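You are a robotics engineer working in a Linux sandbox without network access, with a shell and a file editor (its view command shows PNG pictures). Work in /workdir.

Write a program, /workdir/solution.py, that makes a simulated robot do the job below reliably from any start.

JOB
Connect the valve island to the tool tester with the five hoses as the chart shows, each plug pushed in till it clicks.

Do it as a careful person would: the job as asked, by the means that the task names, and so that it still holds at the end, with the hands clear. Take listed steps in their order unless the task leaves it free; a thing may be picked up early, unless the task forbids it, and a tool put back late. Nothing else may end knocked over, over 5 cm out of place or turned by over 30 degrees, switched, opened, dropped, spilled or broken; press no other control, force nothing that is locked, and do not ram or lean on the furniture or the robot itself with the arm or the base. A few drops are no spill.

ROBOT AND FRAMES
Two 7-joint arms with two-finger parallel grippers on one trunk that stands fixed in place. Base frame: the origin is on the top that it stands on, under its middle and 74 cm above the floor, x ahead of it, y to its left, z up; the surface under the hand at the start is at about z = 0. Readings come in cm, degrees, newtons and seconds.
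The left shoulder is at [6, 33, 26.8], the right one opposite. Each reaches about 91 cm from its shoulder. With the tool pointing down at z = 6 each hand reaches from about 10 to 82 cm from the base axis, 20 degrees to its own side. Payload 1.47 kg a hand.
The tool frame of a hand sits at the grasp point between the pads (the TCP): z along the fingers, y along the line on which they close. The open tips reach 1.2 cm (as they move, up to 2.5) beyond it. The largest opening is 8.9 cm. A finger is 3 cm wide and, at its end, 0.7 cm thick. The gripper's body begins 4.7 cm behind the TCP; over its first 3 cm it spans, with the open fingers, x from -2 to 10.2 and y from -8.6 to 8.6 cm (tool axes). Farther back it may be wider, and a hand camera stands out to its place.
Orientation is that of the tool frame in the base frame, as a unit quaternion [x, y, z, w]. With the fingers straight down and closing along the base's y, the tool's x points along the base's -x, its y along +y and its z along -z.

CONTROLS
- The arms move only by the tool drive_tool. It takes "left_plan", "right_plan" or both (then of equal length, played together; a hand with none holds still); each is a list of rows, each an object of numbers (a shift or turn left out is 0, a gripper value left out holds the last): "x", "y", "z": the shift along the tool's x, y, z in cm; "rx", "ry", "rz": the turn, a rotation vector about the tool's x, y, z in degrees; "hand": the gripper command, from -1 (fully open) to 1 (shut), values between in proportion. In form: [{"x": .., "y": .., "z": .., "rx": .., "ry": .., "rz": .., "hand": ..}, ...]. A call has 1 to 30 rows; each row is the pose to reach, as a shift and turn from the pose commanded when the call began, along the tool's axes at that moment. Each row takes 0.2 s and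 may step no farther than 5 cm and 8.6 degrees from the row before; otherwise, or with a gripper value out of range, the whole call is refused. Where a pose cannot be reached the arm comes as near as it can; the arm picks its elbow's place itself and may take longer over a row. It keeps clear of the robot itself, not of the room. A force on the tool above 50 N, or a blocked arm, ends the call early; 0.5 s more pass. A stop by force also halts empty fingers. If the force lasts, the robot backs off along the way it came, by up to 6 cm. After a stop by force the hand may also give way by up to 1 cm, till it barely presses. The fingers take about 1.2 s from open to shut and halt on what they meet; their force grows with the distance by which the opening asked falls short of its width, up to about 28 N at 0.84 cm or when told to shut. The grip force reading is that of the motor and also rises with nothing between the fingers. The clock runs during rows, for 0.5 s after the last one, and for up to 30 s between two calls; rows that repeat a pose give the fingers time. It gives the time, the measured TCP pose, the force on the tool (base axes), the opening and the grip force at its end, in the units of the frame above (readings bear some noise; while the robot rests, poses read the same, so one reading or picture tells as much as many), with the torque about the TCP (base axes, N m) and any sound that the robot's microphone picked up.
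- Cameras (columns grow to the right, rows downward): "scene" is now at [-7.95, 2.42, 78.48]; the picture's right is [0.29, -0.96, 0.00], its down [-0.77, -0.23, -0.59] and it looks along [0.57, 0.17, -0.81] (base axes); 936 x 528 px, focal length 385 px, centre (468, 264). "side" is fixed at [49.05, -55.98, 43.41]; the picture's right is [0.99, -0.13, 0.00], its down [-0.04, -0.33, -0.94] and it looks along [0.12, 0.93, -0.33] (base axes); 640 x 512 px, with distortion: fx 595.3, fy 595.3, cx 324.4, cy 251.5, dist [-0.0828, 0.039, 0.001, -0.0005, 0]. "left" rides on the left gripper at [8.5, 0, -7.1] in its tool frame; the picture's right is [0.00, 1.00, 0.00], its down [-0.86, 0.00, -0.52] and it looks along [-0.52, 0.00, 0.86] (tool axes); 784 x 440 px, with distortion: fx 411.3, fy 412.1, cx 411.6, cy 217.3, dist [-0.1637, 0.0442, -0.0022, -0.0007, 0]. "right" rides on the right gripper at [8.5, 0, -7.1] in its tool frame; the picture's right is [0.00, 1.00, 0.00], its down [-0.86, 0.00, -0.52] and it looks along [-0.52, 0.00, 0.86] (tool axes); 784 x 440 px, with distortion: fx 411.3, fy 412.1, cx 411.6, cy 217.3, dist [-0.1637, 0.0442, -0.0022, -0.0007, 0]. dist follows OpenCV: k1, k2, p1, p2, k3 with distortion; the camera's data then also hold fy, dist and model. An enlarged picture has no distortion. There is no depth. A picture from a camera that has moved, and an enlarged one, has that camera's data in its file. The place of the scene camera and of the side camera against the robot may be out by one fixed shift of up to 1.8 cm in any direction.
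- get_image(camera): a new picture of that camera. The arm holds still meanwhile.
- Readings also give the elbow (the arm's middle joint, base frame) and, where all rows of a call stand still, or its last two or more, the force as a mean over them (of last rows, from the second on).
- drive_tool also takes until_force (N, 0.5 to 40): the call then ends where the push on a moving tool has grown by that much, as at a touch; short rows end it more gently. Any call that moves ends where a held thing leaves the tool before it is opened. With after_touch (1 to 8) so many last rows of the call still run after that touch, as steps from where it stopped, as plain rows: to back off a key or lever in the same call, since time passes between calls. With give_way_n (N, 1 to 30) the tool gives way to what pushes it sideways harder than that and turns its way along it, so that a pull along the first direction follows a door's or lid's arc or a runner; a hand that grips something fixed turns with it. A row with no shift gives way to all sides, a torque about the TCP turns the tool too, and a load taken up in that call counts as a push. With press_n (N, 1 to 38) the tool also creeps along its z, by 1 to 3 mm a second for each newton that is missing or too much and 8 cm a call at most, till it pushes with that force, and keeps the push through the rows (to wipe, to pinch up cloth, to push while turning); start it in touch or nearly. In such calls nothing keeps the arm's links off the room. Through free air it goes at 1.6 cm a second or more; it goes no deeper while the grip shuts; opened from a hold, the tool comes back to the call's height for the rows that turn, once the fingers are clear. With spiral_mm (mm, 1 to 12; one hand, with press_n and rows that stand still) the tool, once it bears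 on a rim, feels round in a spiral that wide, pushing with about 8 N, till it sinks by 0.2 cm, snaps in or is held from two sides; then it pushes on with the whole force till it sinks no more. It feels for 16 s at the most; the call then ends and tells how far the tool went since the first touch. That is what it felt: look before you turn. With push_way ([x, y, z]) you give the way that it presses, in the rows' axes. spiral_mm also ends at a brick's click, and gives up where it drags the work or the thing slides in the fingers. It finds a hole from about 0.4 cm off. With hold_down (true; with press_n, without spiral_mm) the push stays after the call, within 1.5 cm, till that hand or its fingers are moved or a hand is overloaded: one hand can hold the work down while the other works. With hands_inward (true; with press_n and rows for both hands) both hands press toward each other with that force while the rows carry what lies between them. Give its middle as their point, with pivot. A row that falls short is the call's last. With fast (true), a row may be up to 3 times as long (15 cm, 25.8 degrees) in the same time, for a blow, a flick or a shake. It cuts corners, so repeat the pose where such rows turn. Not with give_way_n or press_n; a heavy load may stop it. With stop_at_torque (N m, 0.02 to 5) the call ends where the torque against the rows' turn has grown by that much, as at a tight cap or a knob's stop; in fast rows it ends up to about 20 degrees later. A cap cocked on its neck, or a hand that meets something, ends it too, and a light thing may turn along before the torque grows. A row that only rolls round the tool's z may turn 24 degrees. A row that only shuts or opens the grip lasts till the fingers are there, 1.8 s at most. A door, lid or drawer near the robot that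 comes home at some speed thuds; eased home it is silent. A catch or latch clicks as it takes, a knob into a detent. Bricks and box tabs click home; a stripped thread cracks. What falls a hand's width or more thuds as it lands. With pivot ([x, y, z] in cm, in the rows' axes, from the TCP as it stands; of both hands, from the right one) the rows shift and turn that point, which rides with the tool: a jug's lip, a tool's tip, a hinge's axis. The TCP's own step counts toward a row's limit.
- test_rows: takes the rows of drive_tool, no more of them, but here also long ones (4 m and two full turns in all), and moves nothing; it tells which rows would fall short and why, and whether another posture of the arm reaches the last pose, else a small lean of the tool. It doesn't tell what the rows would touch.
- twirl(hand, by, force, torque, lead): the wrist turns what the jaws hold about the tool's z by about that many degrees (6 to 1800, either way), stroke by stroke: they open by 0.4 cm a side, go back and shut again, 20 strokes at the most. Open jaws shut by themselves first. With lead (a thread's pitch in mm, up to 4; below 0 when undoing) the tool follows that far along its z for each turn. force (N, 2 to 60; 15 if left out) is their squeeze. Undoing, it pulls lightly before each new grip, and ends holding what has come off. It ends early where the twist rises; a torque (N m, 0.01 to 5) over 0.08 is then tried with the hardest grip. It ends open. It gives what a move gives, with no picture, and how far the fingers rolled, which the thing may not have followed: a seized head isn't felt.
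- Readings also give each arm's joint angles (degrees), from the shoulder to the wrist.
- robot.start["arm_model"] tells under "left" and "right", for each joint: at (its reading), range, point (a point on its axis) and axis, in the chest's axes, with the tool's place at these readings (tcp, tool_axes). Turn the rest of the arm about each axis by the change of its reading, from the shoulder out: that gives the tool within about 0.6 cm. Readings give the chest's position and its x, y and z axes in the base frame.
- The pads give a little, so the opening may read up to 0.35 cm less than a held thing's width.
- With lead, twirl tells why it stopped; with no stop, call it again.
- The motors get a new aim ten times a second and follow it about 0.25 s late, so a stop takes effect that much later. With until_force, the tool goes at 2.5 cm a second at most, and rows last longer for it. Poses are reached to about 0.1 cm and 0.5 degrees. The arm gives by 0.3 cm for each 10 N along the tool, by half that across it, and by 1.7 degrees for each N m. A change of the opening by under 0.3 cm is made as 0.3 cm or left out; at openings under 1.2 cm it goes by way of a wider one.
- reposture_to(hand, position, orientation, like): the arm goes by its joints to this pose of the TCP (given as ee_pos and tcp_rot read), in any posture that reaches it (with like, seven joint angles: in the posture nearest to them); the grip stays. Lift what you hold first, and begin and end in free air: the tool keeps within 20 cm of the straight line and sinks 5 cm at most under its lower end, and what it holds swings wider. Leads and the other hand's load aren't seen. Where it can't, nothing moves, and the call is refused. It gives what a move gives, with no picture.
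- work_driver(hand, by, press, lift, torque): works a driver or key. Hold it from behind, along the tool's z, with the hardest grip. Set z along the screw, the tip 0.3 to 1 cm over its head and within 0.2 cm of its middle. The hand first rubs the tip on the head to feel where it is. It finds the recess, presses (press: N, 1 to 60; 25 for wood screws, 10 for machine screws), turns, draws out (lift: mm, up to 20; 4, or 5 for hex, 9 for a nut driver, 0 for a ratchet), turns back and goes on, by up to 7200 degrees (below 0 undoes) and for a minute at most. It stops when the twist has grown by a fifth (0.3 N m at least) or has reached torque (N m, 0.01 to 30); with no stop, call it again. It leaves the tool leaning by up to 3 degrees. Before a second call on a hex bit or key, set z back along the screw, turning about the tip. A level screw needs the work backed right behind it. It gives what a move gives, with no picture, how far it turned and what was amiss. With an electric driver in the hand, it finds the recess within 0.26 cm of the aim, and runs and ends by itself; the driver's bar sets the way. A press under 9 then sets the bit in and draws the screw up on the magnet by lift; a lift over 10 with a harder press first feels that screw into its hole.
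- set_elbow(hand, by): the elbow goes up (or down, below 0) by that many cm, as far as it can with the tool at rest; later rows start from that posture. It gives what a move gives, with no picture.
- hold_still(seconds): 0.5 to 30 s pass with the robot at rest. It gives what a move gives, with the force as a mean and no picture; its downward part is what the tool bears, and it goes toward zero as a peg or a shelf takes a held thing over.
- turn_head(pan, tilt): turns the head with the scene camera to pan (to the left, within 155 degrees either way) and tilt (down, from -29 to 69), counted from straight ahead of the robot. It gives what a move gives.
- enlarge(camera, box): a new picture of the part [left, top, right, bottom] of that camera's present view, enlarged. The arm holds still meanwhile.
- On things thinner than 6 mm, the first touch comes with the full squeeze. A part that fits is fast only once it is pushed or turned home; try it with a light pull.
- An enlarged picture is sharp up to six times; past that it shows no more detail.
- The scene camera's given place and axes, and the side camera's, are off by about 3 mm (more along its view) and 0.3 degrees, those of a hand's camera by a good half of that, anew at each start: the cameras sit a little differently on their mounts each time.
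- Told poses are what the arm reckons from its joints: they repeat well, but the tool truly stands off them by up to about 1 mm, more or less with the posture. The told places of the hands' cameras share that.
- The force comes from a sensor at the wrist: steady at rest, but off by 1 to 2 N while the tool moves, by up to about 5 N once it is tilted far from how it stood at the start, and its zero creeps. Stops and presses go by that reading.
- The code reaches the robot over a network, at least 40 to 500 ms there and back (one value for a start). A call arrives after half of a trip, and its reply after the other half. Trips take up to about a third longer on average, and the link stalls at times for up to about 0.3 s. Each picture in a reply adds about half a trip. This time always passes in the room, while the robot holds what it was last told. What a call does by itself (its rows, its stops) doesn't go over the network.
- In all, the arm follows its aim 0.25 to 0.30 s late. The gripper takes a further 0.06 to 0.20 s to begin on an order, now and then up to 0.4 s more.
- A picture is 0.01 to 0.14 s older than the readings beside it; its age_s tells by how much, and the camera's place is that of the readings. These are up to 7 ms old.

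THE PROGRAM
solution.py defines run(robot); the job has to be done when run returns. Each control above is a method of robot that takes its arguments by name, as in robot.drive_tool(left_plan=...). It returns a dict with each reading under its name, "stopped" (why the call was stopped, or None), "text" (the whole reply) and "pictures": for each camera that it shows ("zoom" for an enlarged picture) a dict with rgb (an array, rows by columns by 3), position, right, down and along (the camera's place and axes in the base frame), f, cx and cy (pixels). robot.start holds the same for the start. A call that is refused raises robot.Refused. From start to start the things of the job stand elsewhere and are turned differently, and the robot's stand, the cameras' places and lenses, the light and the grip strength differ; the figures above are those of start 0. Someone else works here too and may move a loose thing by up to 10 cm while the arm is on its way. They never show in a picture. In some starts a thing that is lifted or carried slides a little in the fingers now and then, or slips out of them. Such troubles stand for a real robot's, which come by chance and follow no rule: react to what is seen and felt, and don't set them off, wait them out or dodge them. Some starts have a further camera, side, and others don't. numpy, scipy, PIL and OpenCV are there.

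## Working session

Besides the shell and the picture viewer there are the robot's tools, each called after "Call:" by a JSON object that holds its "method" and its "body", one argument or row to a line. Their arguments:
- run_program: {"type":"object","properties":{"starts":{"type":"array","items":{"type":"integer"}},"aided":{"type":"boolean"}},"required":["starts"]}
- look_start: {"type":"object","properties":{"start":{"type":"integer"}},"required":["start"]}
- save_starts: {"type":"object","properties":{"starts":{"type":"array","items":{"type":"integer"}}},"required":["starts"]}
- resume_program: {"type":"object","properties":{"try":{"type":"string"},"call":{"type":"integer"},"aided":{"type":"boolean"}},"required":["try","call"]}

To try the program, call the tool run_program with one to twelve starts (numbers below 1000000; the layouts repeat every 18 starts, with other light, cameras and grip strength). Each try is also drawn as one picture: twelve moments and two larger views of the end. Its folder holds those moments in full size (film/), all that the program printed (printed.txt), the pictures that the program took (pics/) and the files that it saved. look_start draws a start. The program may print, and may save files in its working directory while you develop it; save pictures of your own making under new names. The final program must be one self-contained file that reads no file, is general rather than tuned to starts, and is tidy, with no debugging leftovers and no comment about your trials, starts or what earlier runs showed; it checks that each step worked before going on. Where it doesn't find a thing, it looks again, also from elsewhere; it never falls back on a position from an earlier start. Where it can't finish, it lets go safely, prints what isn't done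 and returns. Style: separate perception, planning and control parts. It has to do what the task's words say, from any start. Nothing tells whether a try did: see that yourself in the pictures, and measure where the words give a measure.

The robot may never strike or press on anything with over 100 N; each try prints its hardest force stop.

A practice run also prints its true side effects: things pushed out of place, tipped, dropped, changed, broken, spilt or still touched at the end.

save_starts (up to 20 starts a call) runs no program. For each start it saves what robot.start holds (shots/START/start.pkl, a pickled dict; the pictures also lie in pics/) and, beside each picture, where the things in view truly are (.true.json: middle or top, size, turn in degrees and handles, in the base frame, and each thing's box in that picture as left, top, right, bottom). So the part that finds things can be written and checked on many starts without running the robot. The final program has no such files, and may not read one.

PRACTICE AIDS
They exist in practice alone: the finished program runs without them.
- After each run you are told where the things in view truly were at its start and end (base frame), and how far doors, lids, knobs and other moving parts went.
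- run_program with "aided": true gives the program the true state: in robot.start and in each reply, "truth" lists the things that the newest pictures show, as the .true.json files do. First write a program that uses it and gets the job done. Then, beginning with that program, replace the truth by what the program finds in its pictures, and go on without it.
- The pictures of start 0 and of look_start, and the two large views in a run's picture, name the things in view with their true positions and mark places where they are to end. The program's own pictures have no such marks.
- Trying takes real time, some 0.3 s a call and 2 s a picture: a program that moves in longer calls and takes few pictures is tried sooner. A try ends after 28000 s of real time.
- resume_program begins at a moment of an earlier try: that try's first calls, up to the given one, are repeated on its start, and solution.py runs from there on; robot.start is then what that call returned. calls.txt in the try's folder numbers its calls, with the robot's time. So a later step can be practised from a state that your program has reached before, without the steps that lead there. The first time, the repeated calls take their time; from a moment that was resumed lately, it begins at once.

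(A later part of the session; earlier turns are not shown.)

```bash
cd /workdir && cat src/2_*.py
```

```text
# ----------------------------------------------------------------------------------------------
# Perception: colours
# ----------------------------------------------------------------------------------------------

COLOURS = ("red", "yellow", "green", "blue", "black")
HUES = np.array([0.0, 52.0, 138.0, 220.0])
BRASS = COLOURS.index("yellow")
BLACK = COLOURS.index("black")
PLAIN = -1


def disc(diameter):
    size = int(round(diameter)) // 2 * 2 + 1
    return cv2.getStructuringElement(cv2.MORPH_ELLIPSE, (size, size))


def opened(mask, diameter):
    return cv2.morphologyEx(mask.astype(np.uint8), cv2.MORPH_OPEN, disc(diameter)) > 0


def closed(mask, diameter):
    return cv2.morphologyEx(mask.astype(np.uint8), cv2.MORPH_CLOSE, disc(diameter)) > 0


def white_of(colours):
    """The colour of the pale ground among some colours."""
    colours = colours.reshape(-1, 3)
    darkest = colours.min(axis=1)
    return np.median(colours[darkest >= 0.8 * np.percentile(darkest, 92)], axis=0) + 1.0


def classify(relative, level=1.0):
    """Each pixel's index in COLOURS, or PLAIN, from its colour relative to the ground's white."""
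    hue, saturation, value = cv2.split(cv2.cvtColor(relative.astype(np.float32), cv2.COLOR_RGB2HSV))
    vivid = (saturation > 0.42) & (saturation * value > 0.17 * level)
    nearest = np.abs(wrapped(hue[..., None] - HUES)).argmin(axis=-1)
    # A shadow on the table is warmer in tint than the table, and black plastic is cooler.
    tint = np.log((relative[..., 2] + 0.02) / (relative[..., 0] + 0.02))
    limit = 0.53 + 2.3 * np.clip(np.minimum(tint, 0.24 - tint), -0.09, 0.08)
    return np.where(vivid, nearest, np.where(value < limit * level, BLACK, PLAIN))


# ----------------------------------------------------------------------------------------------
# Perception: the camera's mount
# ----------------------------------------------------------------------------------------------

# The outline of a wide open finger as the hand camera sees it: each edge's ends and its outward way.
FINGER_OUTLINE = (((1.47, 4.65, 1.15), (1.47, 5.03, 1.15), (0, 0, 1)),
                  ((1.17, 4.5, 1.15), (-1.07, 4.5, 1.15), (0, 0, 1)),
                  ((-1.47, 4.5, 0.75), (-1.47, 4.5, -0.85), (-1, 0, 0)),
                  ((1.47, 5.28, 0.85), (1.47, 5.28, -0.05), (0, 1, 0)))


def mount_error(cameras, hand):
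    """How far the hand camera sits off its told place, in tool axes, from where the open fingers show.

    The fingers are what stays dark in all the pictures; hand is the pose for the last of them.
    """
    camera = copy(cameras[-1])
    camera.rgb = np.max([other.rgb for other in cameras], axis=0)
    points = np.vstack([np.linspace(start, end, 8) for start, end, _ in FINGER_OUTLINE])
    outward = np.repeat([way for _, _, way in FINGER_OUTLINE], 8, axis=0)
    points, outward = (np.vstack([part, part * (1, -1, 1)]) for part in (points, outward))
    error = np.zeros(3)
    for reach, depth in ((0.72, 0.14), (0.12, 0.06)):
        steps = np.linspace(-reach, reach, 15)
        errors = error + np.stack(np.meshgrid(steps, steps, steps), axis=-1).reshape(-1, 1, 3)
        outside, inside = (camera.sample(hand.apply(points + side * outward - errors))[0] for side in (depth, -depth))
        contrast = (outside - inside).mean(axis=(1, 2))
        error = errors[contrast.argmax(), 0]
    return error if contrast.max() > 40 else np.zeros(3)


# ----------------------------------------------------------------------------------------------
# Perception: the ports and their labels
# ----------------------------------------------------------------------------------------------

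@dataclass(eq=False)
class Port:
    place: np.ndarray           # the middle of its hole, on the box's face
    label: tuple = None


def ring_match(camera, x, ys, zs):
    """How much each point of an upright plane looks like the middle of a port (rows are z)."""
    step = ys[1] - ys[0]
    colours, seen = camera.sample(grid([x, 0, 0], UP, zs, [0, 1, 0], ys))
    brightness = np.log(colours.min(axis=-1) + 12.0)
    sight = camera.position - (x, ys.mean(), zs.mean())
    parallax = -RING_HEIGHT * sight[1:] / sight[0]
    half = int(1.45 / step)
    dz, dy = np.mgrid[-half:half + 1, -half:half + 1] * step
    radius = np.hypot(dy - parallax[0], dz - parallax[1])
    pattern = ((radius > RING_RADII[0]) & (radius < RING_RADII[1])) - 1.0 * (np.hypot(dy, dz) < HOLE_RADIUS)
    pattern = ndimage.gaussian_filter(pattern, 0.06 / step).astype(np.float32)
    padded = cv2.copyMakeBorder(brightness, half, half, half, half, cv2.BORDER_REPLICATE)
    return np.where(seen, cv2.matchTemplate(padded, pattern, cv2.TM_CCOEFF_NORMED), 0.0)


def ring_volume(cameras, xs, ys, zs):
    """The views' mean ring match over a block of space, indexed by x, z and y."""
    return np.array([np.mean([ring_match(camera, x, ys, zs) for camera in cameras], axis=0) for x in xs])


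def find_port_row(cameras, xs, ys, zs, known):
    """The best row of evenly spaced rings beside the known rows, or None."""
    volume = ndimage.maximum_filter(ring_volume(cameras, xs, ys, zs), (1, 2, 2))
    for row in known:
        volume[..., (ys > row[0, 1] - 2.5) & (ys < row[-1, 1] + 2.5)] = 0.0
    best_score, best_row = 0.34, None
    for pitch in np.arange(2.8, 4.6, 0.04):
        shifts = np.round(np.arange(HOSE_COUNT) * pitch / (ys[1] - ys[0])).astype(int)
        rings = np.array([volume[..., shift:shift + len(ys) - shifts[-1]] for shift in shifts])
        score = (rings.min(axis=0) + rings.mean(axis=0)) / 2
        i, k, j = np.unravel_index(score.argmax(), score.shape)
        if score[i, k, j] > best_score and rings[:, i, k, j].min() > 0.27:
            best_score, best_row = score[i, k, j], np.array([[xs[i], ys[j + shift], zs[k]] for shift in shifts])
    return best_row


def refine_port_row(cameras, row):
    """The row's ports as two close views show them, or None."""
    places = []
    for x, y, z in row:
        xs = x + np.arange(-1.2, 1.21, 0.1)
        ys, zs = y + np.arange(-2.4, 2.41, 0.05), z + np.arange(-2.7, 2.71, 0.05)
        volume = ring_volume(cameras, xs, ys, zs)
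        if volume.max() < 0.35:
            return None
        i, k, j = ndimage.center_of_mass(np.maximum(volume - 0.9 * volume.max(), 0))
        places.append([xs[0] + 0.1 * i, ys[0] + 0.05 * j, zs[0] + 0.05 * k])
    places, order = np.array(places), np.arange(len(row))
    slope, start = np.polyfit(order, places, 1)
    line = start + np.outer(order, slope)
    line[:, 2] = places[:, 2].mean()
    return line if np.abs(line - places).max() < 0.4 else None


def lettering(patch):
    """The pale lettering on a dark patch: its picture at a fixed size, and its width by height."""
    grey = cv2.normalize(cv2.GaussianBlur(patch.min(axis=-1), (0, 0), 0.8), None, 0, 255, cv2.NORM_MINMAX)
    _, ink = cv2.threshold(grey.astype(np.uint8), 0, 1, cv2.THRESH_OTSU)
    _, marks, stats, _ = cv2.connectedComponentsWithStats(ink)
    heights = stats[1:, cv2.CC_STAT_HEIGHT]
    if len(heights) == 0:
        return np.zeros((20, 60)), 1.0
    letters = np.isin(marks, 1 + np.flatnonzero(heights > 0.6 * heights.max()))
    left, top, width, height = cv2.boundingRect(letters.astype(np.uint8))
    picture = cv2.resize(grey[top:top + height, left:left + width], (60, 20), interpolation=cv2.INTER_AREA)
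    picture = ndimage.gaussian_filter(picture, 1.0)
    picture -= picture.mean()
    return picture / (np.linalg.norm(picture) + 1e-6), width / height


def port_label(camera, place, pitch):
    """The lettering above a port."""
    points = grid(place, UP, np.arange(3.35, 1.15, -0.03), [0, 1, 0], np.arange(-pitch / 2, pitch / 2, 0.03))
    return lettering(camera.sample(points)[0])


def label_likeness(one, other):
    return float((one[0] * other[0]).sum() - 0.3 * abs(np.log(one[1] / other[1])))


def plug_gap(camera, port, colour, white):
    """How far a plug of that colour stands off its seat in a port, or None if there is none."""
    step = 0.05
    xs = np.arange(0.0, 5.2, step)
    points = grid(port.place + 0.4 * UP, [1, 0, 0], xs, [0, 1, 0], np.arange(-0.55, 0.56, step))
    colours = cv2.GaussianBlur(camera.sample(points)[0], (0, 0), 1.0)
    share = (classify(colours / white, 0.9) == colour).mean(axis=1)
    ends = np.flatnonzero((xs > BODY_LENGTH - 0.6) & (xs < BODY_LENGTH + 1.6))
    scores = [share[end - 30:end].mean() - share[end:end + 14].mean() for end in ends]
    return xs[ends[np.argmax(scores)]] - BODY_LENGTH if max(scores) > 0.35 else None


# ----------------------------------------------------------------------------------------------
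# Perception: the chart
# ----------------------------------------------------------------------------------------------

def box_corners(mask):
    """The corners of a roughly upright box: top left, top right, bottom right, bottom left."""
    picks = [np.argmin(columns + rows), np.argmax(columns - rows),
             np.argmax(columns + rows), np.argmin(columns - rows)]
    return np.float32([[columns[pick], rows[pick]] for pick in picks])


def is_box(mask):
    corners = box_corners(mask)
    width, height = np.linalg.norm(corners[[1, 3]] - corners[0], axis=1)
    return 0.9 * height < width < 4 * height and 0.82 < cv2.contourArea(corners) / mask.sum() < 1.1


def chart_label(colours, mask):
    """The lettering in one of the chart's boxes."""
    corners = box_corners(mask)
    height = 80
    width = int(height * np.linalg.norm(corners[1] - corners[0]) / np.linalg.norm(corners[3] - corners[0]))
    upright = np.float32([[0, 0], [width, 0], [width, height], [0, height]])
    patch = cv2.warpPerspective(colours, cv2.getPerspectiveTransform(corners, upright), (width, height))
    return lettering(patch[4:-4, 4:-4])


def read_chart(camera, middle):
    """The chart's lines near a place, by colour: each joins two lettered boxes."""
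    scale = 12.0
    points = grid(middle, [-0.45, 0, 0.89], np.arange(24, -24, -1 / scale), [0, 1, 0], np.arange(-36, 36, 1 / scale))
    colours, seen = camera.sample(points)
    relative = cv2.GaussianBlur(colours / white_of(colours[seen]), (0, 0), 0.7)
    darkest = relative.min(axis=-1)
    paper = cv2.morphologyEx(darkest, cv2.MORPH_CLOSE, disc(5.5 * scale))
    ink = (darkest < 0.76 * paper) & (darkest < 0.45 * paper + 0.55 * cv2.erode(darkest, disc(0.8 * scale)))
    gaps, _ = ndimage.label(~ink)
    ink |= (np.bincount(gaps.ravel()) < 9 * scale ** 2)[gaps]
    thick = cv2.morphologyEx(ink.astype(np.uint8), cv2.MORPH_OPEN, np.ones((21, 21), np.uint8)) > 0
    boxes, _ = ndimage.label(thick)
    classes, lines = classify(relative, paper), {}
    for colour in range(len(COLOURS)):
        bars, _ = ndimage.label(opened((classes == colour) & ink & ~thick, 0.4 * scale))
        for number, (_, columns) in enumerate(ndimage.find_objects(bars), 1):
            if columns.stop - columns.start < 8 * scale:
                continue
            near = cv2.dilate((bars == number).astype(np.uint8), np.ones((1, 17), np.uint8)) > 0
            ends = [boxes == box for box in np.unique(boxes[near & thick])]
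            if len(ends) == 2 and all(seen[end].all() and is_box(end) for end in ends):
                lines[colour] = [chart_label(colours, end) for end in ends]
    return lines


def is_legible(labels, ports):
    return all(max(label_likeness(label, port.label) for port in ports) > 0.5 for label in labels)


def match_chart(lines, ports):
    """For each colour its two ports, the one with the greater y first; None if a label is unclear."""
    ends = [(colour, label) for colour, labels in lines.items() for label in labels]
    likeness = np.array([[label_likeness(label, port.label) for port in ports] for _, label in ends])
    rows, columns = linear_sum_assignment(-likeness)
    if likeness[rows, columns].min() < 0.4:
        return None
    wiring = {}
    for row, column in zip(rows, columns):
        wiring.setdefault(ends[row][0], []).append(ports[column])
    return {colour: sorted(pair, key=lambda port: -port.place[1]) for colour, pair in wiring.items()}


# ----------------------------------------------------------------------------------------------
# Perception: the table, the hoses and their plugs
# ----------------------------------------------------------------------------------------------

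class Bench:
    """What stands fixed: the two boxes with their ports, and the table."""

    def __init__(self, rows):
        self.rows = rows
        self.ports = [port for row in rows for port in row]
        self.face = max(port.place[0] for port in self.ports)
        self.first, self.last = self.ports[0].place[1], self.ports[-1].place[1]
        self.blocks = []
        for row in rows:
            (x, left, z), right = row[0].place, row[-1].place[1]
            self.blocks.append(np.array([[x - 10, left - 2.4, -5], [x + 0.1, right + 2.4, z + 4.0]]))
            self.blocks.append(np.array([[x - 10, left - 1.6, -5], [x - 0.5, right + 1.6, z + 7.3]]))
        self.front = self.end = np.inf      # the table's edges in x and in y

    def inside_table(self, points):
        """How far points lie within the table's edges."""
        return ((self.front, self.end) - np.asarray(points)[..., :2]).min(axis=-1)

    def shows(self, points, eye):
        """Which points are on the table, and not behind a box as seen from an eye."""
        shown = (self.inside_table(points) > -0.5) & (points[..., 0] > self.face - 6)
        for block in self.blocks:
            entry, leave = (block[:, None, None] - eye) / (points - eye + 1e-9)
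            entry, leave = np.minimum(entry, leave).max(axis=-1), np.maximum(entry, leave).min(axis=-1)
            shown &= entry > np.minimum(leave, 1.0)
        return shown

    def clearance(self, points):
        """The least distance from some points to the boxes."""
        return min(np.linalg.norm(np.maximum(np.maximum(low - points, points - high), 0), axis=-1).min()
                   for low, high in self.blocks)


@dataclass(eq=False)
class Plug:
    colour: int
    middle: np.ndarray          # of its body
    direction: np.ndarray       # toward its tip
    hose: np.ndarray = field(default=None, repr=False)      # points along its hose
    covered: float = 0.0        # how much of that hose lies under other hoses

    @property
    def tip(self):
        return self.middle + self.direction * (BODY_LENGTH / 2 + NIPPLE_LENGTH)

    @property
    def is_far_end(self):
        """Whether it points along the bench, away from the robot."""
        return self.direction[1] > -0.2


def patch_points(along, across):
    """Points of a rectangle in a plug's or a finger's own axes."""
    return np.array([(a, b) for a in np.linspace(*along) for b in across])


def placed(points, middle, direction):
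    """Such points on the table, for one or for many places and directions."""
    middle, direction = np.asarray(middle)[..., None, :], np.asarray(direction)[..., None, :]
    return middle + points[:, :1] * direction + points[:, 1:] * (direction[..., ::-1] * (-1, 1))


class TableMap:
    """The table as seen from straight above, with each spot's colour."""

    TRACE_STEP = 0.4
    BODY = patch_points((-1.3, 1.3, 9), (-0.58, -0.3, 0.3, 0.58))
    NIPPLE = patch_points((1.95, 2.5, 3), (-0.15, 0.15))
    TAIL = patch_points((-4.4, -2.9, 4), (-0.12, 0.12))
    FERRULE = patch_points((-2.05, -1.85, 2), (-0.1, 0.1))
    AROUND = np.vstack([patch_points((-1.1, 1.1, 4), (-0.92, 0.92)),
                        patch_points((1.7, 2.0, 2), (-0.58, 0.58)),
                        patch_points((-2.0, -1.7, 2), (-0.62, 0.62))])

    def __init__(self, camera, bench, corner, size, scale):
        self.corner, self.scale, self.eye = np.asarray(corner, float), scale, camera.position
        xs, ys = (np.arange(int(length * scale)) / scale for length in size)
        points = grid([*self.corner, BODY_WIDTH / 2], [1, 0, 0], xs, [0, 1, 0], ys)
        colours, seen = camera.sample(points)
        self.seen = seen & bench.shows(points, camera.position)
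        self.white = white_of(colours[self.seen]) if self.seen.any() else np.full(3, 255.0)
        relative = cv2.GaussianBlur(colours / self.white, (0, 0), 0.7)
        darkest = np.where(self.seen, relative.min(axis=-1), 0).astype(np.float32)
        level = cv2.blur(cv2.morphologyEx(darkest, cv2.MORPH_CLOSE, disc(3.5 * scale)), (5, 5))
        classes = np.where(self.seen, classify(relative, np.maximum(level, 0.3)), PLAIN)
        # Thin dark lines are shadows, and thin pale lines in black are highlights.
        black = closed(opened(classes == BLACK, 0.3 * scale), 0.7 * scale)
        self.classes = np.where(np.isin(classes, (BLACK, PLAIN)), np.where(black, BLACK, PLAIN), classes)
        self.bulky = opened(self.classes != PLAIN, 1.05 * scale)
        self.layers = [ndimage.gaussian_filter((self.classes == colour).astype(np.float32), 0.09 * scale)
                       for colour in range(len(COLOURS))]
        self.things = sum(self.layers)

    def read(self, layer, points, order=1):
        indices = np.moveaxis((np.asarray(points) - self.corner) * self.scale, -1, 0)
        return ndimage.map_coordinates(layer, indices, order=order, output=float)

    def sees(self, points):
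        return self.read(self.seen, points, order=0) > 0

    def others(self, colour, points):
        """How far each point is taken up by something of another colour."""
        return self.read(self.things, points) - self.read(self.layers[colour], points)

    def plug_score(self, colour, middles, directions):
        def share(layer, points):
            return self.read(layer, placed(points, middles, directions)).mean(axis=-1)

        own = self.layers[colour]
        body = 0.7 * share(own, self.BODY) + 0.3 * share(self.things, self.BODY)
        return (body - 0.7 * share(own, self.AROUND) + 0.25 * share(self.layers[BRASS], self.NIPPLE)
                + 0.15 * share(own, self.TAIL) - 0.15 * share(own, self.FERRULE))

    def fit_plug(self, colour, middle):
        """The best fit of a plug near a place: its score and the plug."""
        heading, score = 0.0, 0.0
        for reach, turn, turns in ((0.6, 180.0, 31), (0.24, 12.0, 9), (0.08, 4.0, 9)):
            steps = np.linspace(-reach, reach, 7)
            dx, dy, dh = (part.ravel() for part in np.meshgrid(steps, steps, np.linspace(-turn, turn, turns)))
            middles = middle + np.column_stack([dx, dy])
            scores = self.plug_score(colour, middles, direction_of(heading + dh).T)
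            best = scores.argmax()
            middle, heading, score = middles[best], heading + dh[best], scores[best]
        return score, Plug(colour, middle, direction_of(heading))

    def seated_plug(self, colour, port):
        """The plug in a port, at the place on the map where it shows."""
        middle = port.place + (BODY_LENGTH / 2, 0, 0)
        sight = (middle - self.eye) / (middle - self.eye)[2]
        return Plug(colour, (middle + sight * (BODY_WIDTH / 2 - middle[2]))[:2], np.array([-1.0, 0.0]))

    def plugs(self, colour, seated=()):
        """The loose plugs of one colour that lie in view, each with its hose traced."""
        bulk = ndimage.gaussian_filter(self.layers[colour], 0.5 * self.scale)
        peaks = np.argwhere((bulk == ndimage.maximum_filter(bulk, int(1.5 * self.scale))) & (bulk > 0.52))
        peaks = sorted(peaks, key=lambda peak: -bulk[tuple(peak)])[:8]
        fits = [self.fit_plug(colour, self.corner + peak / self.scale) for peak in peaks]
        found = []
        for score, plug in sorted(fits, key=lambda fit: -fit[0]):
            taken = [point for other in found for point in (other.middle, *other.hose[:-15])]
            apart = (all(np.linalg.norm(plug.middle - point) > 1.3 for point in taken)
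                     and all(np.linalg.norm(plug.middle - other.middle) > 3.5 for other in seated))
            if score > 0.75 and apart and len(found) + len(seated) < 2:
                self.trace(plug)
                found.append(plug)
        return found

    def trace(self, plug):
        """Follow a plug's hose as far as it is in view, also under other hoses."""
        own = self.layers[plug.colour]
        point, heading = plug.middle - 2.4 * plug.direction, heading_of(-plug.direction)
        turns, ahead = np.arange(-16.0, 16.1, 2.0), np.array([0.4, 0.9, 1.4, 2.0])
        path, last_seen = [point], 0
        while len(path) * self.TRACE_STEP < HOSE_LENGTH - 5 and (len(path) - last_seen) * self.TRACE_STEP < 8:
            directions = direction_of(heading + turns).T
            points = placed(np.array([(a, b) for a in ahead for b in (-0.2, 0, 0.2)]), point, directions)
            scores = (self.read(own, points) + 0.2 * self.read(self.things, points)).mean(axis=-1)
            best = np.argmax(scores - 0.004 * np.abs(turns))
            point, heading = point + self.TRACE_STEP * directions[best], heading + turns[best]
            path.append(point)
            if self.read(own, [point])[0] > 0.5:
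                last_seen = len(path)
        plug.hose = np.array(path[:max(last_seen, 1)])
        plug.covered = self.TRACE_STEP * float((self.others(plug.colour, plug.hose) > 0.5).sum())

    def hose_at(self, colour, spot):
        """The middle and the direction of a hose near a spot, or None."""
        points = self.corner + np.argwhere(self.classes == colour) / self.scale
        for _ in range(2):
            near = points[np.linalg.norm(points - spot, axis=1) < 1.9]
            if not 1.0 < len(near) / self.scale ** 2 < 3.4:
                return None
            spot = near.mean(axis=0)
        direction = np.linalg.eigh(np.cov(near.T))[1][:, 1]
        slant = (spot - self.eye[:2]) / self.eye[2]
        return spot + slant * (BODY_WIDTH - HOSE_WIDTH) / 2, direction


def table_edge(camera, origin, outward, along):
    """How far outward from an origin the table ends: where the colour of a strip changes for good."""
    distances = np.arange(0.0, 40.0, 0.2)
    colours, seen = camera.sample(grid(origin, outward, distances, along, np.arange(0.0, 20.0, 0.5)))
    count = np.argmin(np.r_[seen.all(axis=1), False])
    if count < 20:
        return np.inf
    profile = ndimage.median_filter(np.log(np.median(colours[:count], axis=1) + 10), (3, 1), mode="nearest")
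    profile = ndimage.grey_closing(np.pad(profile, ((0, 25), (0, 0)), "edge"), (25, 1))
    change = np.linalg.norm(profile[6:] - profile[:-6], axis=1)
    sharp = np.flatnonzero(change > max(0.15, 0.4 * change.max()))
    return distances[sharp[0] + 5] if len(sharp) else np.inf


def table_edges(camera, bench):
    """The x of the table's front edge and the y of its end beyond the boxes."""
    x, y = bench.face + 4, bench.last - 6
    return (x + table_edge(camera, [x, bench.first - 15, 0], [1, 0, 0], [0, 1, 0]),
            y + table_edge(camera, [x, y, 0], [0, 1, 0], [1, 0, 0]))


def slid_tip(tip, slide):
    """The likeliest place of a held plug's tip that the camera has seen slide along the tool's x."""
    sight = tip - CAMERA_PLACE
    return tip + slide * np.array([0.4, 0.0, -0.6 * sight[2] / sight[0]])


def held_tip(camera, hand, depth):
    """Where along the tool's x the held plug's nipple ends, if its axis lies at that depth."""
    along = np.arange(-5.5, -1.0, 0.02)
    points = hand.apply(grid([0, 0, depth], [1, 0, 0], along, [0, 1, 0], np.arange(-0.6, 0.61, 0.04)))
    colours = cv2.GaussianBlur(camera.sample(points)[0], (0, 0), 1.2)
    red, green, blue = np.moveaxis(colours + 4.0, -1, 0)
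    brass = (blue < 0.58 * green) & (green < 1.05 * red) & (green > 0.5 * red)
    filled = np.maximum.accumulate(brass, axis=1) & np.maximum.accumulate(brass[:, ::-1], axis=1)[:, ::-1]
    stretches, _ = ndimage.label(ndimage.median_filter(filled.sum(axis=1) * 0.04, 7) > 0.35)
    starts = [rows.start for rows, in ndimage.find_objects(stretches) if rows.stop - rows.start > 10]
    return along[starts[-1]] if starts and starts[-1] > 0 else None
```

```bash
cd /workdir && cat tmp/g.sh; ls runs | tail -30; for s in 26 1 6 7 9 12; do echo "=== $s"; grep -E "SETBACK|^## |aim|REFUSED" runs/*016*start$s/log.txt 2>/dev/null| cut -c1-120 | grep -vE "## take|aim" | uniq -c; done
```

```text
#!/bin/bash
for r in "$@"; do echo "== $r"; grep -E '^##|^   (SETB|lanes|again|held|pushed|edges|port)|REFUS|Error' runs/$r/log.txt | cut -c1-140 | sed -E 's/(\.[0-9]{2})[0-9]{6,}/\1/g; s/np.float64//g; s/^   port ([0-9]) .*/   port\1/; s/^   again/   ag/; s/^   held tip/   ht/; s/^   pushed/   pu/; s/\[ +/[/g; s/ +\]/]/g; s/([0-9.]) +/\1 /g' | awk '/^   (ag|ht|pu)/{printf "%s",substr($0,3);next}{printf "\n%s",$0}' | awk '/^   port/{p=$1;next}{print p" "$0;p=""}'; echo; done
009_start4
009_start8
010_start0
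010_start4
011_start0
011_start4
012_start0
012_start4
013_start0
013_start4
014_start0
014_start16
014_start4
014_start8
015_start1
015_start11
015_start13
015_start18
015_start2
015_start26
015_start3
015_start5
016_start1
016_start10
016_start12
016_start2
016_start26
016_start6
016_start7
016_start9
=== 26
      1 ## mount [ 0.21 -0.02 -0.38]
      1 ## shift [ 7.45 -2.  ] 0
      1 ## shift [-1. -3.] 0
      1    SETBACK the black hose's free end is out of sight
      1 ## retrieve
      1    SETBACK the black hose's free end is out of sight
      1 ## retrieve
      1    SETBACK the black hose's free end is out of sight
      1 ## retrieve
      1    SETBACK the black hose's free end is out of sight
      1 ## retrieve
      1 ## shift [-6.72 -8.57] -18.250557823814972
      1    SETBACK the black hose doesn't lie as it did
      1 ## shift [3. 3.] 0
      1 ## shift [7. 0.] 0
      1 ## gaps [0.05, 0.05, 0.1, 0.1, 0.05]
      1 ## gaps [0.1, 0.15, 0.1, 0.2, 0.2]
=== 1
      1 ## mount [ 0.12  0.24 -0.14]
      1 ## shift [ 8.17 -2.  ] 0
      1 ## shift [-4.  4.] 0
      1 ## shift [3. 0.] 0
      1 ## shift [6. 3.] 0
      1 281 REFUSED reposture_to travel<look_again<g it found no way there; nothing moved
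      1 ## shift [0.55 6.98] 0
      1 ## shift [-5.  0.] 0
      1 ## shift [-6.  1.] 0
      3 ## shift [-4.  0.] 0
      1 ## shift [-3.  1.] 0
      5 ## shift [-4.  0.] 0
      1 ## shift [-0.27 -6.99] 0
      2    SETBACK the red hose doesn't lie as it did
      1 ## gaps [0.0, 0.05, 0.05, 0.1, 0.1]
      1 ## gaps [0.15, 0.15, 0.15, 0.1, 0.1]
=== 6
      1 ## mount [ 0.17  0.09 -0.03]
      1 ## shift [ 9.23 -2.  ] 0
      1 ## shift [6. 2.] 0
      1 ## shift [-4.  7.] 0
      1 ## gaps [0.1, 0.15, 0.05, 0.15, 0.0]
      1 ## gaps [0.1, 0.1, 0.1, 0.05, 0.1]
=== 7
      1 ## mount [-0.07  0.02  0.07]
      1 ## shift [-4.  6.] 0
      1 ## shift [4. 0.] 0
      1 ## gaps [0.05, 0.0, 0.05, 0.1, 0.0]
      1 ## gaps [0.1, 0.1, 0.1, 0.0, 0.05]
=== 9
      1 ## mount [ 0.05  0.03 -0.26]
      1 ## shift [ 6.81 -2.  ] 0
      1 ## shift [4. 2.] 0
      1 ## shift [6. 4.] 0
      1 ## shift [0.67 6.97] 0
      2    SETBACK no plug can be freed
      1 ## retrieve
      1 ## shift [-12.88 -15.74] -53.75207628391553
      1    SETBACK a pose is out of reach
      1    SETBACK no plug can be freed
      1 ## retrieve
      1    SETBACK the yellow hose's free end is out of sight
      2    SETBACK no plug can be freed
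      1 ## retrieve
      1 ## shift [-12.89 -15.78] -54.00183142454925
      1    SETBACK a pose is out of reach
      1 ## retrieve
      1 ## shift [-12.19 -13.81] -66.75022375843052
      1 ## shift [-4.  0.] 0
      2    SETBACK the black hose doesn't lie as it did
      1 ## shift [-1. -2.] 0
      1 ## gaps [0.05, 0.0, 0.0, 0.05, 0.0]
      1 ## gaps [0.1, 0.1, 0.05, 0.0, 0.05]
=== 12
      1 ## mount [-0.1   0.   -0.38]
      1 ## shift [-4.  4.] 0
      1 ## shift [4. 0.] 0
      1 ## gaps [0.45]
      1 ## reseat 9 0.4500000000000002
      1 ## shift [7. 1.] 0
      1 ## gaps [-0.15, -0.15, -0.1, -0.05, -0.15]
      1 ## gaps [0.0, 0.0, -0.05, -0.05, 0.4]
      1 ## reseat 9 0.3999999999999999
      1    SETBACK a plug won't go home
      1 ## gaps [-0.1, -0.1, -0.05, -0.05, -0.1]
      1 ## gaps [0.0, 0.0, -0.05, -0.05, 0.45]
      1 ## reseat 9 0.4500000000000002
      1    SETBACK a plug won't go home
      1 ## gaps [-0.1, -0.1, -0.05, -0.05, -0.1]
      1 ## gaps [0.0, 0.0, -0.1, -0.1, 0.4]
      1 ## reseat 9 0.3999999999999999
```

```bash
cd /workdir && cat tmp/t6.py; cat tmp/lib.py
```

```text
exec(open('tmp/t2.py').read().split("if __name__=='x'")[0])
for s in (8,2,4):
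    B,c,yaw=board(s)
    st=pickle.load(open(f'shots/{s}/start.pkl','rb'));m=ArmModel(st['arm_model']['left'],np.array(st['chest position']))
    head=np.array(st['pictures']['scene']['position']);pole=np.linspace(POLE_FOOT,head,30)
    print(s,c,m.limits.T)
    for x,y,z in ((10,0,3),(10,30,3),(10,40,3),(10,50,3),(10,60,3),(20,30,3),(20,45,3),(20,60,3),(30,45,3),(30,60,3),(10,45,13)):
        out=[];q=ELBOW_OUT
        for sw in (64,48,32,16,0):
            pose=Pose(F@np.array([x,y,z]),F@tool_axes(90));q2=m.solve(pose,sw,q)
            if q2 is None: out.append('none');continue
            q=q2;p=m.chain(q)[0][[1,3,5]]
            L=np.vstack([np.linspace(p[0],p[1],15)[3:],np.linspace(p[1],p[2],15)])
            out.append('%d: c%.0f p%.0f q%.0f,%.0f'%(sw,np.linalg.norm((L@F)[:,None]-B,axis=-1).min(),np.linalg.norm(L[:,None]-pole,axis=-1).min(),q[0],q[3]))
        print((x,y,z),' | '.join(out))
    if s==2: break
from copy import copy
import json,cv2,numpy as np,glob,time,pickle
exec(open('/workdir/src/1_geometry.py').read()+open('/workdir/src/2_perception.py').read())
np.set_printoptions(precision=2,suppress=True,linewidth=200)
F=turn_about_z(-45)
def cam(path,rows=None,frame=F):
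    c=json.load(open(path+'.json'));c['rgb']=cv2.imread(path+'.png')[:,:,::-1].copy()
    c=Camera(c,frame)
    if rows:c.free_rows=rows
    return c
def pics(run,kind=''): return [p[:-4] for p in sorted(glob.glob(f'/workdir/runs/{run}/pics/*{kind}.png'))]
PAL=np.array([[0,0,255],[0,220,255],[0,180,0],[255,60,0],[0,0,0],[255,255,255]],np.uint8)
def draw(m,plugs):
    im=PAL[m.classes].copy();im[~m.seen]=(200,200,200)
    def px(p): return tuple(int(round(v)) for v in ((p-m.corner)*m.scale)[::-1])
    for p in plugs:
        cv2.polylines(im,[np.array([px(q) for q in p.hose])],False,(255,0,255),1)
        cv2.arrowedLine(im,px(p.middle),px(p.tip+p.direction),(255,0,255),2)
    return im
```

```bash
cd /workdir && cat runs/016_start12/printed.txt; grep -n "## gaps\|## reseat\|port 9" runs/016_start12/log.txt | head -20; n=$(grep -n "port 9" runs/016_start12/log.txt | head -1 | cut -d: -f1); sed -n "$n,+75p" runs/016_start12/log.txt | cut -c1-190
```

```text
All five hoses are connected as the chart shows.
376:   port 9 [ 6.73 80.74  4.43]
458:## gaps [0.45]
459:## reseat 9 0.4500000000000002
730:## gaps [-0.15, -0.15, -0.1, -0.05, -0.15]
736:## gaps [0.0, 0.0, -0.05, -0.05, 0.4]
737:## reseat 9 0.3999999999999999
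757:## gaps [-0.1, -0.1, -0.05, -0.05, -0.1]
763:## gaps [0.0, 0.0, -0.05, -0.05, 0.45]
764:## reseat 9 0.4500000000000002
783:## gaps [-0.1, -0.1, -0.05, -0.05, -0.1]
789:## gaps [0.0, 0.0, -0.1, -0.1, 0.4]
790:## reseat 9 0.3999999999999999
   port 9 [ 6.73 80.74  4.43]
## take yellow [18.15 39.2 ] r3.5 h-78 o2.5 roll0
257 344.1 travel<look_again<g p [18.52 37.55 12.59] h-78 F [ 0.35 -0.21  0.9 ] w 1.63 q [134, 30, -101, 141, 29, 49, -112]
258 get_image look<look_again<g<take
   plugs yellow [([17.97, 40.33], 101, 17, 0.0)]
   again [-0.02  0.29] dh -1.0
259 345.8 follow<take<g p [18.34 38.17 10.14] h-79 F [-0.14 -0.    0.3 ] w 2.45 q [129, 28, -96, 143, 29, 43, -113]
260 347.0 follow<touch_down<take p [18.16 39.02  4.21] h-79 F [-0.28  0.28  0.2 ] w 2.45 q [108, 26, -73, 144, 32, 33, -115]
261 349.3 nudge<touch_down<take p [18.22 39.27  2.7 ] h-79 F [-0.35 -0.49  1.1 ] w 2.45 q  stopped in row 9 (left hand): the force on the tool changed by as much as was asked; the commanded 
262 350.1 nudge<touch_down<take p [18.19 39.27  2.8 ] h-79 F [-0.42 -0.    0.3 ] w 2.45 q 
263 351.6 nudge<close_on<take p [18.2  39.26  2.79] h-79 F [-0.3  -0.06  0.19] w 1.39 q 
   tip [-3.43  0.    2.55]
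264 enlarge zoom<see_tip<g<connect
   held tip -3.960000000000033
265 352.9 follow<connect<g p [18.1  39.24 10.03] h-79 F [-0.35 -0.07  0.2 ] w 1.39 q [127, 25, -95, 143, 25, 42, -112]
266 354.6 travel<connect<g p [15.46 51.27 10.03] h-85 F [-0.21 -0.07  0.1 ] w 1.39 q [102, 43, -90, 137, 50, 50, -152]
267 355.9 travel<connect<g p [15.44 62.49  9.95] h-85 F [-0.49 -0.07  0.1 ] w 1.39 q [75, 51, -81, 122, 56, 56, -166]
268 357.2 travel<connect<g p [15.49 73.71 10.01] h-85 F [0.  0.  0.1] w 1.39 q [49, 50, -68, 104, 51, 56, -167]
269 359.7 travel<connect<g p [14.44 80.75  9.95] h-0 F [-0.35 -0.21  0.1 ] w 1.44 q [28, 65, -69, 74, 51, 79, -81]
   tip [-3.43  0.    2.55]
270 enlarge zoom<see_tip<g<insert
   held tip -3.9800000000000324
271 361.1 follow<insert<connect p [11.41 80.7   6.32] h0 F [-0.28 -0.14  0.2 ] w 1.39 q [29, 66, -68, 81, 54, 74, -85]
272 361.9 follow<insert<connect p [10.76 80.74  6.29] h0 F [-0.64 -0.07  0.3 ] w 1.39 q [30, 66, -68, 83, 54, 73, -86]
273 363.1 nudge<push_home<g p [10.16 80.72  6.19] h0 F [-0.07 -0.21  0.1 ] w 1.39 q 
274 364.1 nudge<push_home<g p [ 9.98 80.7   6.22] h0 F [ 2.47  0.21 -0.4 ] w 1.39 q 
275 365.1 nudge<push_home<g p [ 9.97 80.68  6.23] h-0 F [ 5.8   0.71 -0.2 ] w 1.39 q 
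276 366.1 nudge<push_home<g p [ 9.96 80.67  6.24] h-0 F [ 9.12 -0.49  1.1 ] w 1.39 q 
277 367.1 nudge<push_home<g p [ 9.96 80.65  6.26] h-1 F [12.8   2.05  0.  ] w 1.39 q 
278 368.1 nudge<unload<push_home p [ 9.97 80.7   6.22] h-0 F [ 5.09 -1.41  1.5 ] w 1.39 q 
279 368.9 nudge<unload<push_home p [ 9.97 80.71  6.21] h0 F [ 2.05 -0.92  0.3 ] w 1.39 q 
280 369.9 nudge<unload<push_home p [10.08 80.72  6.28] h0 F [-0.21 -0.49  0.  ] w 1.39 q 
   pushed False 0.00 [ 0.05 -0.01  0.03]
281 370.9 nudge<insert<connect p [11.37 80.79  6.31] h0 F [-0.21 -0.07  0.4 ] w 1.39 q 
   tip [-3.43  0.    2.55]
282 enlarge zoom<see_tip<g<insert
   held tip -4.160000000000029
283 371.8 follow<insert<connect p [11.43 80.67  6.35] h-0 F [-0.28 -0.    0.  ] w 1.39 q [29, 65, -67, 81, 53, 74, -85]
284 372.6 follow<insert<connect p [11.   80.7   6.43] h-0 F [-0.28 -0.14 -0.1 ] w 1.39 q [29, 65, -67, 82, 53, 74, -86]
285 373.8 nudge<push_home<g p [10.39 80.72  6.47] h0 F [-0.14 -0.28 -0.1 ] w 1.39 q 
286 374.8 nudge<push_home<g p [10.07 80.72  6.44] h0 F [-0.14 -0.    0.  ] w 1.39 q 
287 375.8 nudge<push_home<g p [10.   80.7   6.45] h-0 F [ 2.83  0.28 -0.6 ] w 1.39 q 
288 376.8 nudge<push_home<g p [10.   80.67  6.47] h-0 F [ 6.79  2.4  -1.  ] w 1.39 q 
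289 377.8 nudge<push_home<g p [ 9.99 80.66  6.48] h-1 F [9.4  2.05 0.  ] w 1.39 q 
290 378.8 nudge<push_home<g p [ 9.98 80.65  6.49] h-1 F [13.15  1.41  0.2 ] w 1.39 q 
291 379.8 nudge<unload<push_home p [10.   80.7   6.46] h-0 F [ 5.52 -1.56 -0.1 ] w 1.39 q 
292 380.6 nudge<unload<push_home p [10.01 80.73  6.44] h-0 F [ 2.19 -0.78  0.  ] w 1.39 q 
293 381.4 nudge<unload<push_home p [10.02 80.76  6.49] h0 F [ 2.05 -0.78 -0.3 ] w 1.39 q 
   pushed False -0.00 [-0.06  0.04  0.05]
294 382.4 nudge<insert<connect p [11.44 80.79  6.43] h0 F [-0.42 -0.14  0.1 ] w 1.39 q 
   tip [-3.43  0.    2.55]
295 enlarge zoom<see_tip<g<insert
   held tip -4.160000000000029
296 383.4 follow<insert<connect p [11.53 80.72  5.87] h-0 F [-0.49 -0.21  0.2 ] w 1.39 q [29, 66, -67, 81, 53, 74, -85]
297 384.3 follow<insert<connect p [10.95 80.72  5.94] h-0 F [-0.21 -0.07  0.1 ] w 1.39 q [30, 65, -67, 83, 53, 73, -86]
298 385.5 nudge<push_home<g p [10.34 80.73  5.88] h-0 F [-0.42 -0.28 -0.4 ] w 1.39 q 
299 386.5 nudge<push_home<g p [10.03 80.71  5.89] h-0 F [-0.14 -0.14  0.2 ] w 1.39 q 
300 387.7 nudge<push_home<g p [ 9.81 80.7   5.9 ] h-0 F [ 1.13 -1.13  0.3 ] w 1.39 q 
301 388.7 nudge<push_home<g p [ 9.68 80.66  5.9 ] h-0 F [ 4.17  1.48 -0.6 ] w 1.39 q 
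302 389.7 nudge<push_home<g p [ 9.63 80.67  5.89] h-0 F [ 6.43 -0.35  1.  ] w 1.39 q 
303 390.9 nudge<push_home<g p [ 9.57 80.66  5.92] h-0 F [9.69 1.63 0.4 ] w 1.39 q 
304 391.9 nudge<push_home<g p [ 9.38 80.65  5.94] h-1 F [10.82  1.34  0.5 ] w 1.39 q 
305 392.9 nudge<push_home<g p [ 9.38 80.65  5.95] h-1 F [13.51  0.07  2.1 ] w 1.39 q 
306 393.9 nudge<push_home<g p [ 9.36 80.62  5.96] h-1 F [17.68  2.12  1.1 ] w 1.39 q 
307 394.9 nudge<push_home<g p [ 9.34 80.62  5.98] h-1 F [20.01  2.76  0.5 ] w 1.39 q 
308 395.9 nudge<push_home<g p [ 9.27 80.62  5.99] h-1 F [22.91  0.99  2.3 ] w 1.39 q 
309 396.9 nudge<push_home<g p [ 9.22 80.6   6.02] h-1 F [26.52  3.89  0.9 ] w 1.39 q 
310 397.7 nudge<push_home<g p [ 9.19 80.6   6.02] h-2 F [27.79  3.18  0.8 ] w 1.39 q 
311 398.7 nudge<push_home<g p [ 9.13 80.6   6.  ] h-2 F [30.9   1.06  2.8 ] w 1.39 q 
312 399.7 nudge<push_home<g p [ 8.99 80.61  6.  ] h-2 F [32.53  0.99  2.2 ] w 1.39 q 
313 400.7 nudge<push_home<g p [ 8.77 80.6   5.99] h-2 F [33.3   2.05  0.5 ] w 1.39 q 
314 402.1 nudge<unload<push_home p [ 8.8  80.69  5.94] h-1 F [12.37 -5.3   1.5 ] w 1.39 q 
315 403.3 nudge<unload<push_home p [ 8.82 80.71  5.93] h-0 F [ 4.31 -5.3   1.4 ] w 1.39 q 
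316 404.1 nudge<unload<push_home p [ 8.82 80.71  5.92] h-0 F [ 2.83 -2.83 -0.5 ] w 1.39 q 
317 404.9 nudge<unload<push_home p [ 8.84 80.71  5.92] h0 F [ 0.57 -2.83 -0.4 ] w 1.39 q 
   pushed False 0.84 [-1.23 -0.03  0.01]
```

```bash
cd /workdir && cat tmp/pv.py; ls runs/016_start12; tail -5 runs/016_start12/log.txt | cut -c1-200; grep -c "## reseat" runs/016_start12/log.txt
```

```text
# pv.py run pattern [cols] [width]: the last picture before (or, with +n, the n-th after) each log line that matches
exec(open('/workdir/tmp/lib.py').read())
import re,sys
sys.path.insert(0,'/workdir/tmp');from sheet import sheet
def find(run,pat,off=0):
    L=open(f'/workdir/runs/{run}/log.txt').read().split('\n')
    ps=[p for p in pics(run) if not p.split('/')[-1].startswith('000')]
    calls=[i for i,l in enumerate(L) if re.match(r'\d+ (get_image|enlarge)',l)]
    return [ps[np.searchsorted(calls,i)-1+off]+'.png' for i,l in enumerate(L) if re.search(pat,l)]
if __name__=='__main__':
    fs=[]
    cols,w=int(sys.argv[1]),int(sys.argv[2])
    for a in sys.argv[3:]:
        run,pat,*rest=a.split('@');f=find(run,pat,int(rest[0]) if rest else 0)
        fs+=f if len(rest)<2 else [f[int(k)] for k in rest[1].split(',')]
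    sheet(fs,'/workdir/tmp/s.jpg',cols,w,labels=[f.split('runs/')[1].replace('/pics','')[:-4] for f in fs])
calls.txt
film
film.png
log.txt
pics
printed.txt
solution.py
586 716.8 nudge<holds_fast<push_home p [ 8.73 80.68  6.19] h0 F [-0.35  0.92 -2.3 ] w 1.39 q 
   pushed True 0.62 [-1.35  0.03 -0.04]
587 718.6 nudge<grip<reseat p [ 8.72 80.7   6.24] h0 F [-0.33 -0.44 -0.66] w 2.33 q 
588 719.4 nudge<grip<let_go p [ 8.73 80.72  6.28] h0 F [-0.54 -0.42  0.01] w 2.33 q 
589 721.0 follow<rise<let_go p [ 8.75 80.72 20.01] h0 F [-0.35 -0.49  0.  ] w 2.33 q [30, 56, -77, 77, 46, 86, -86]
4
```

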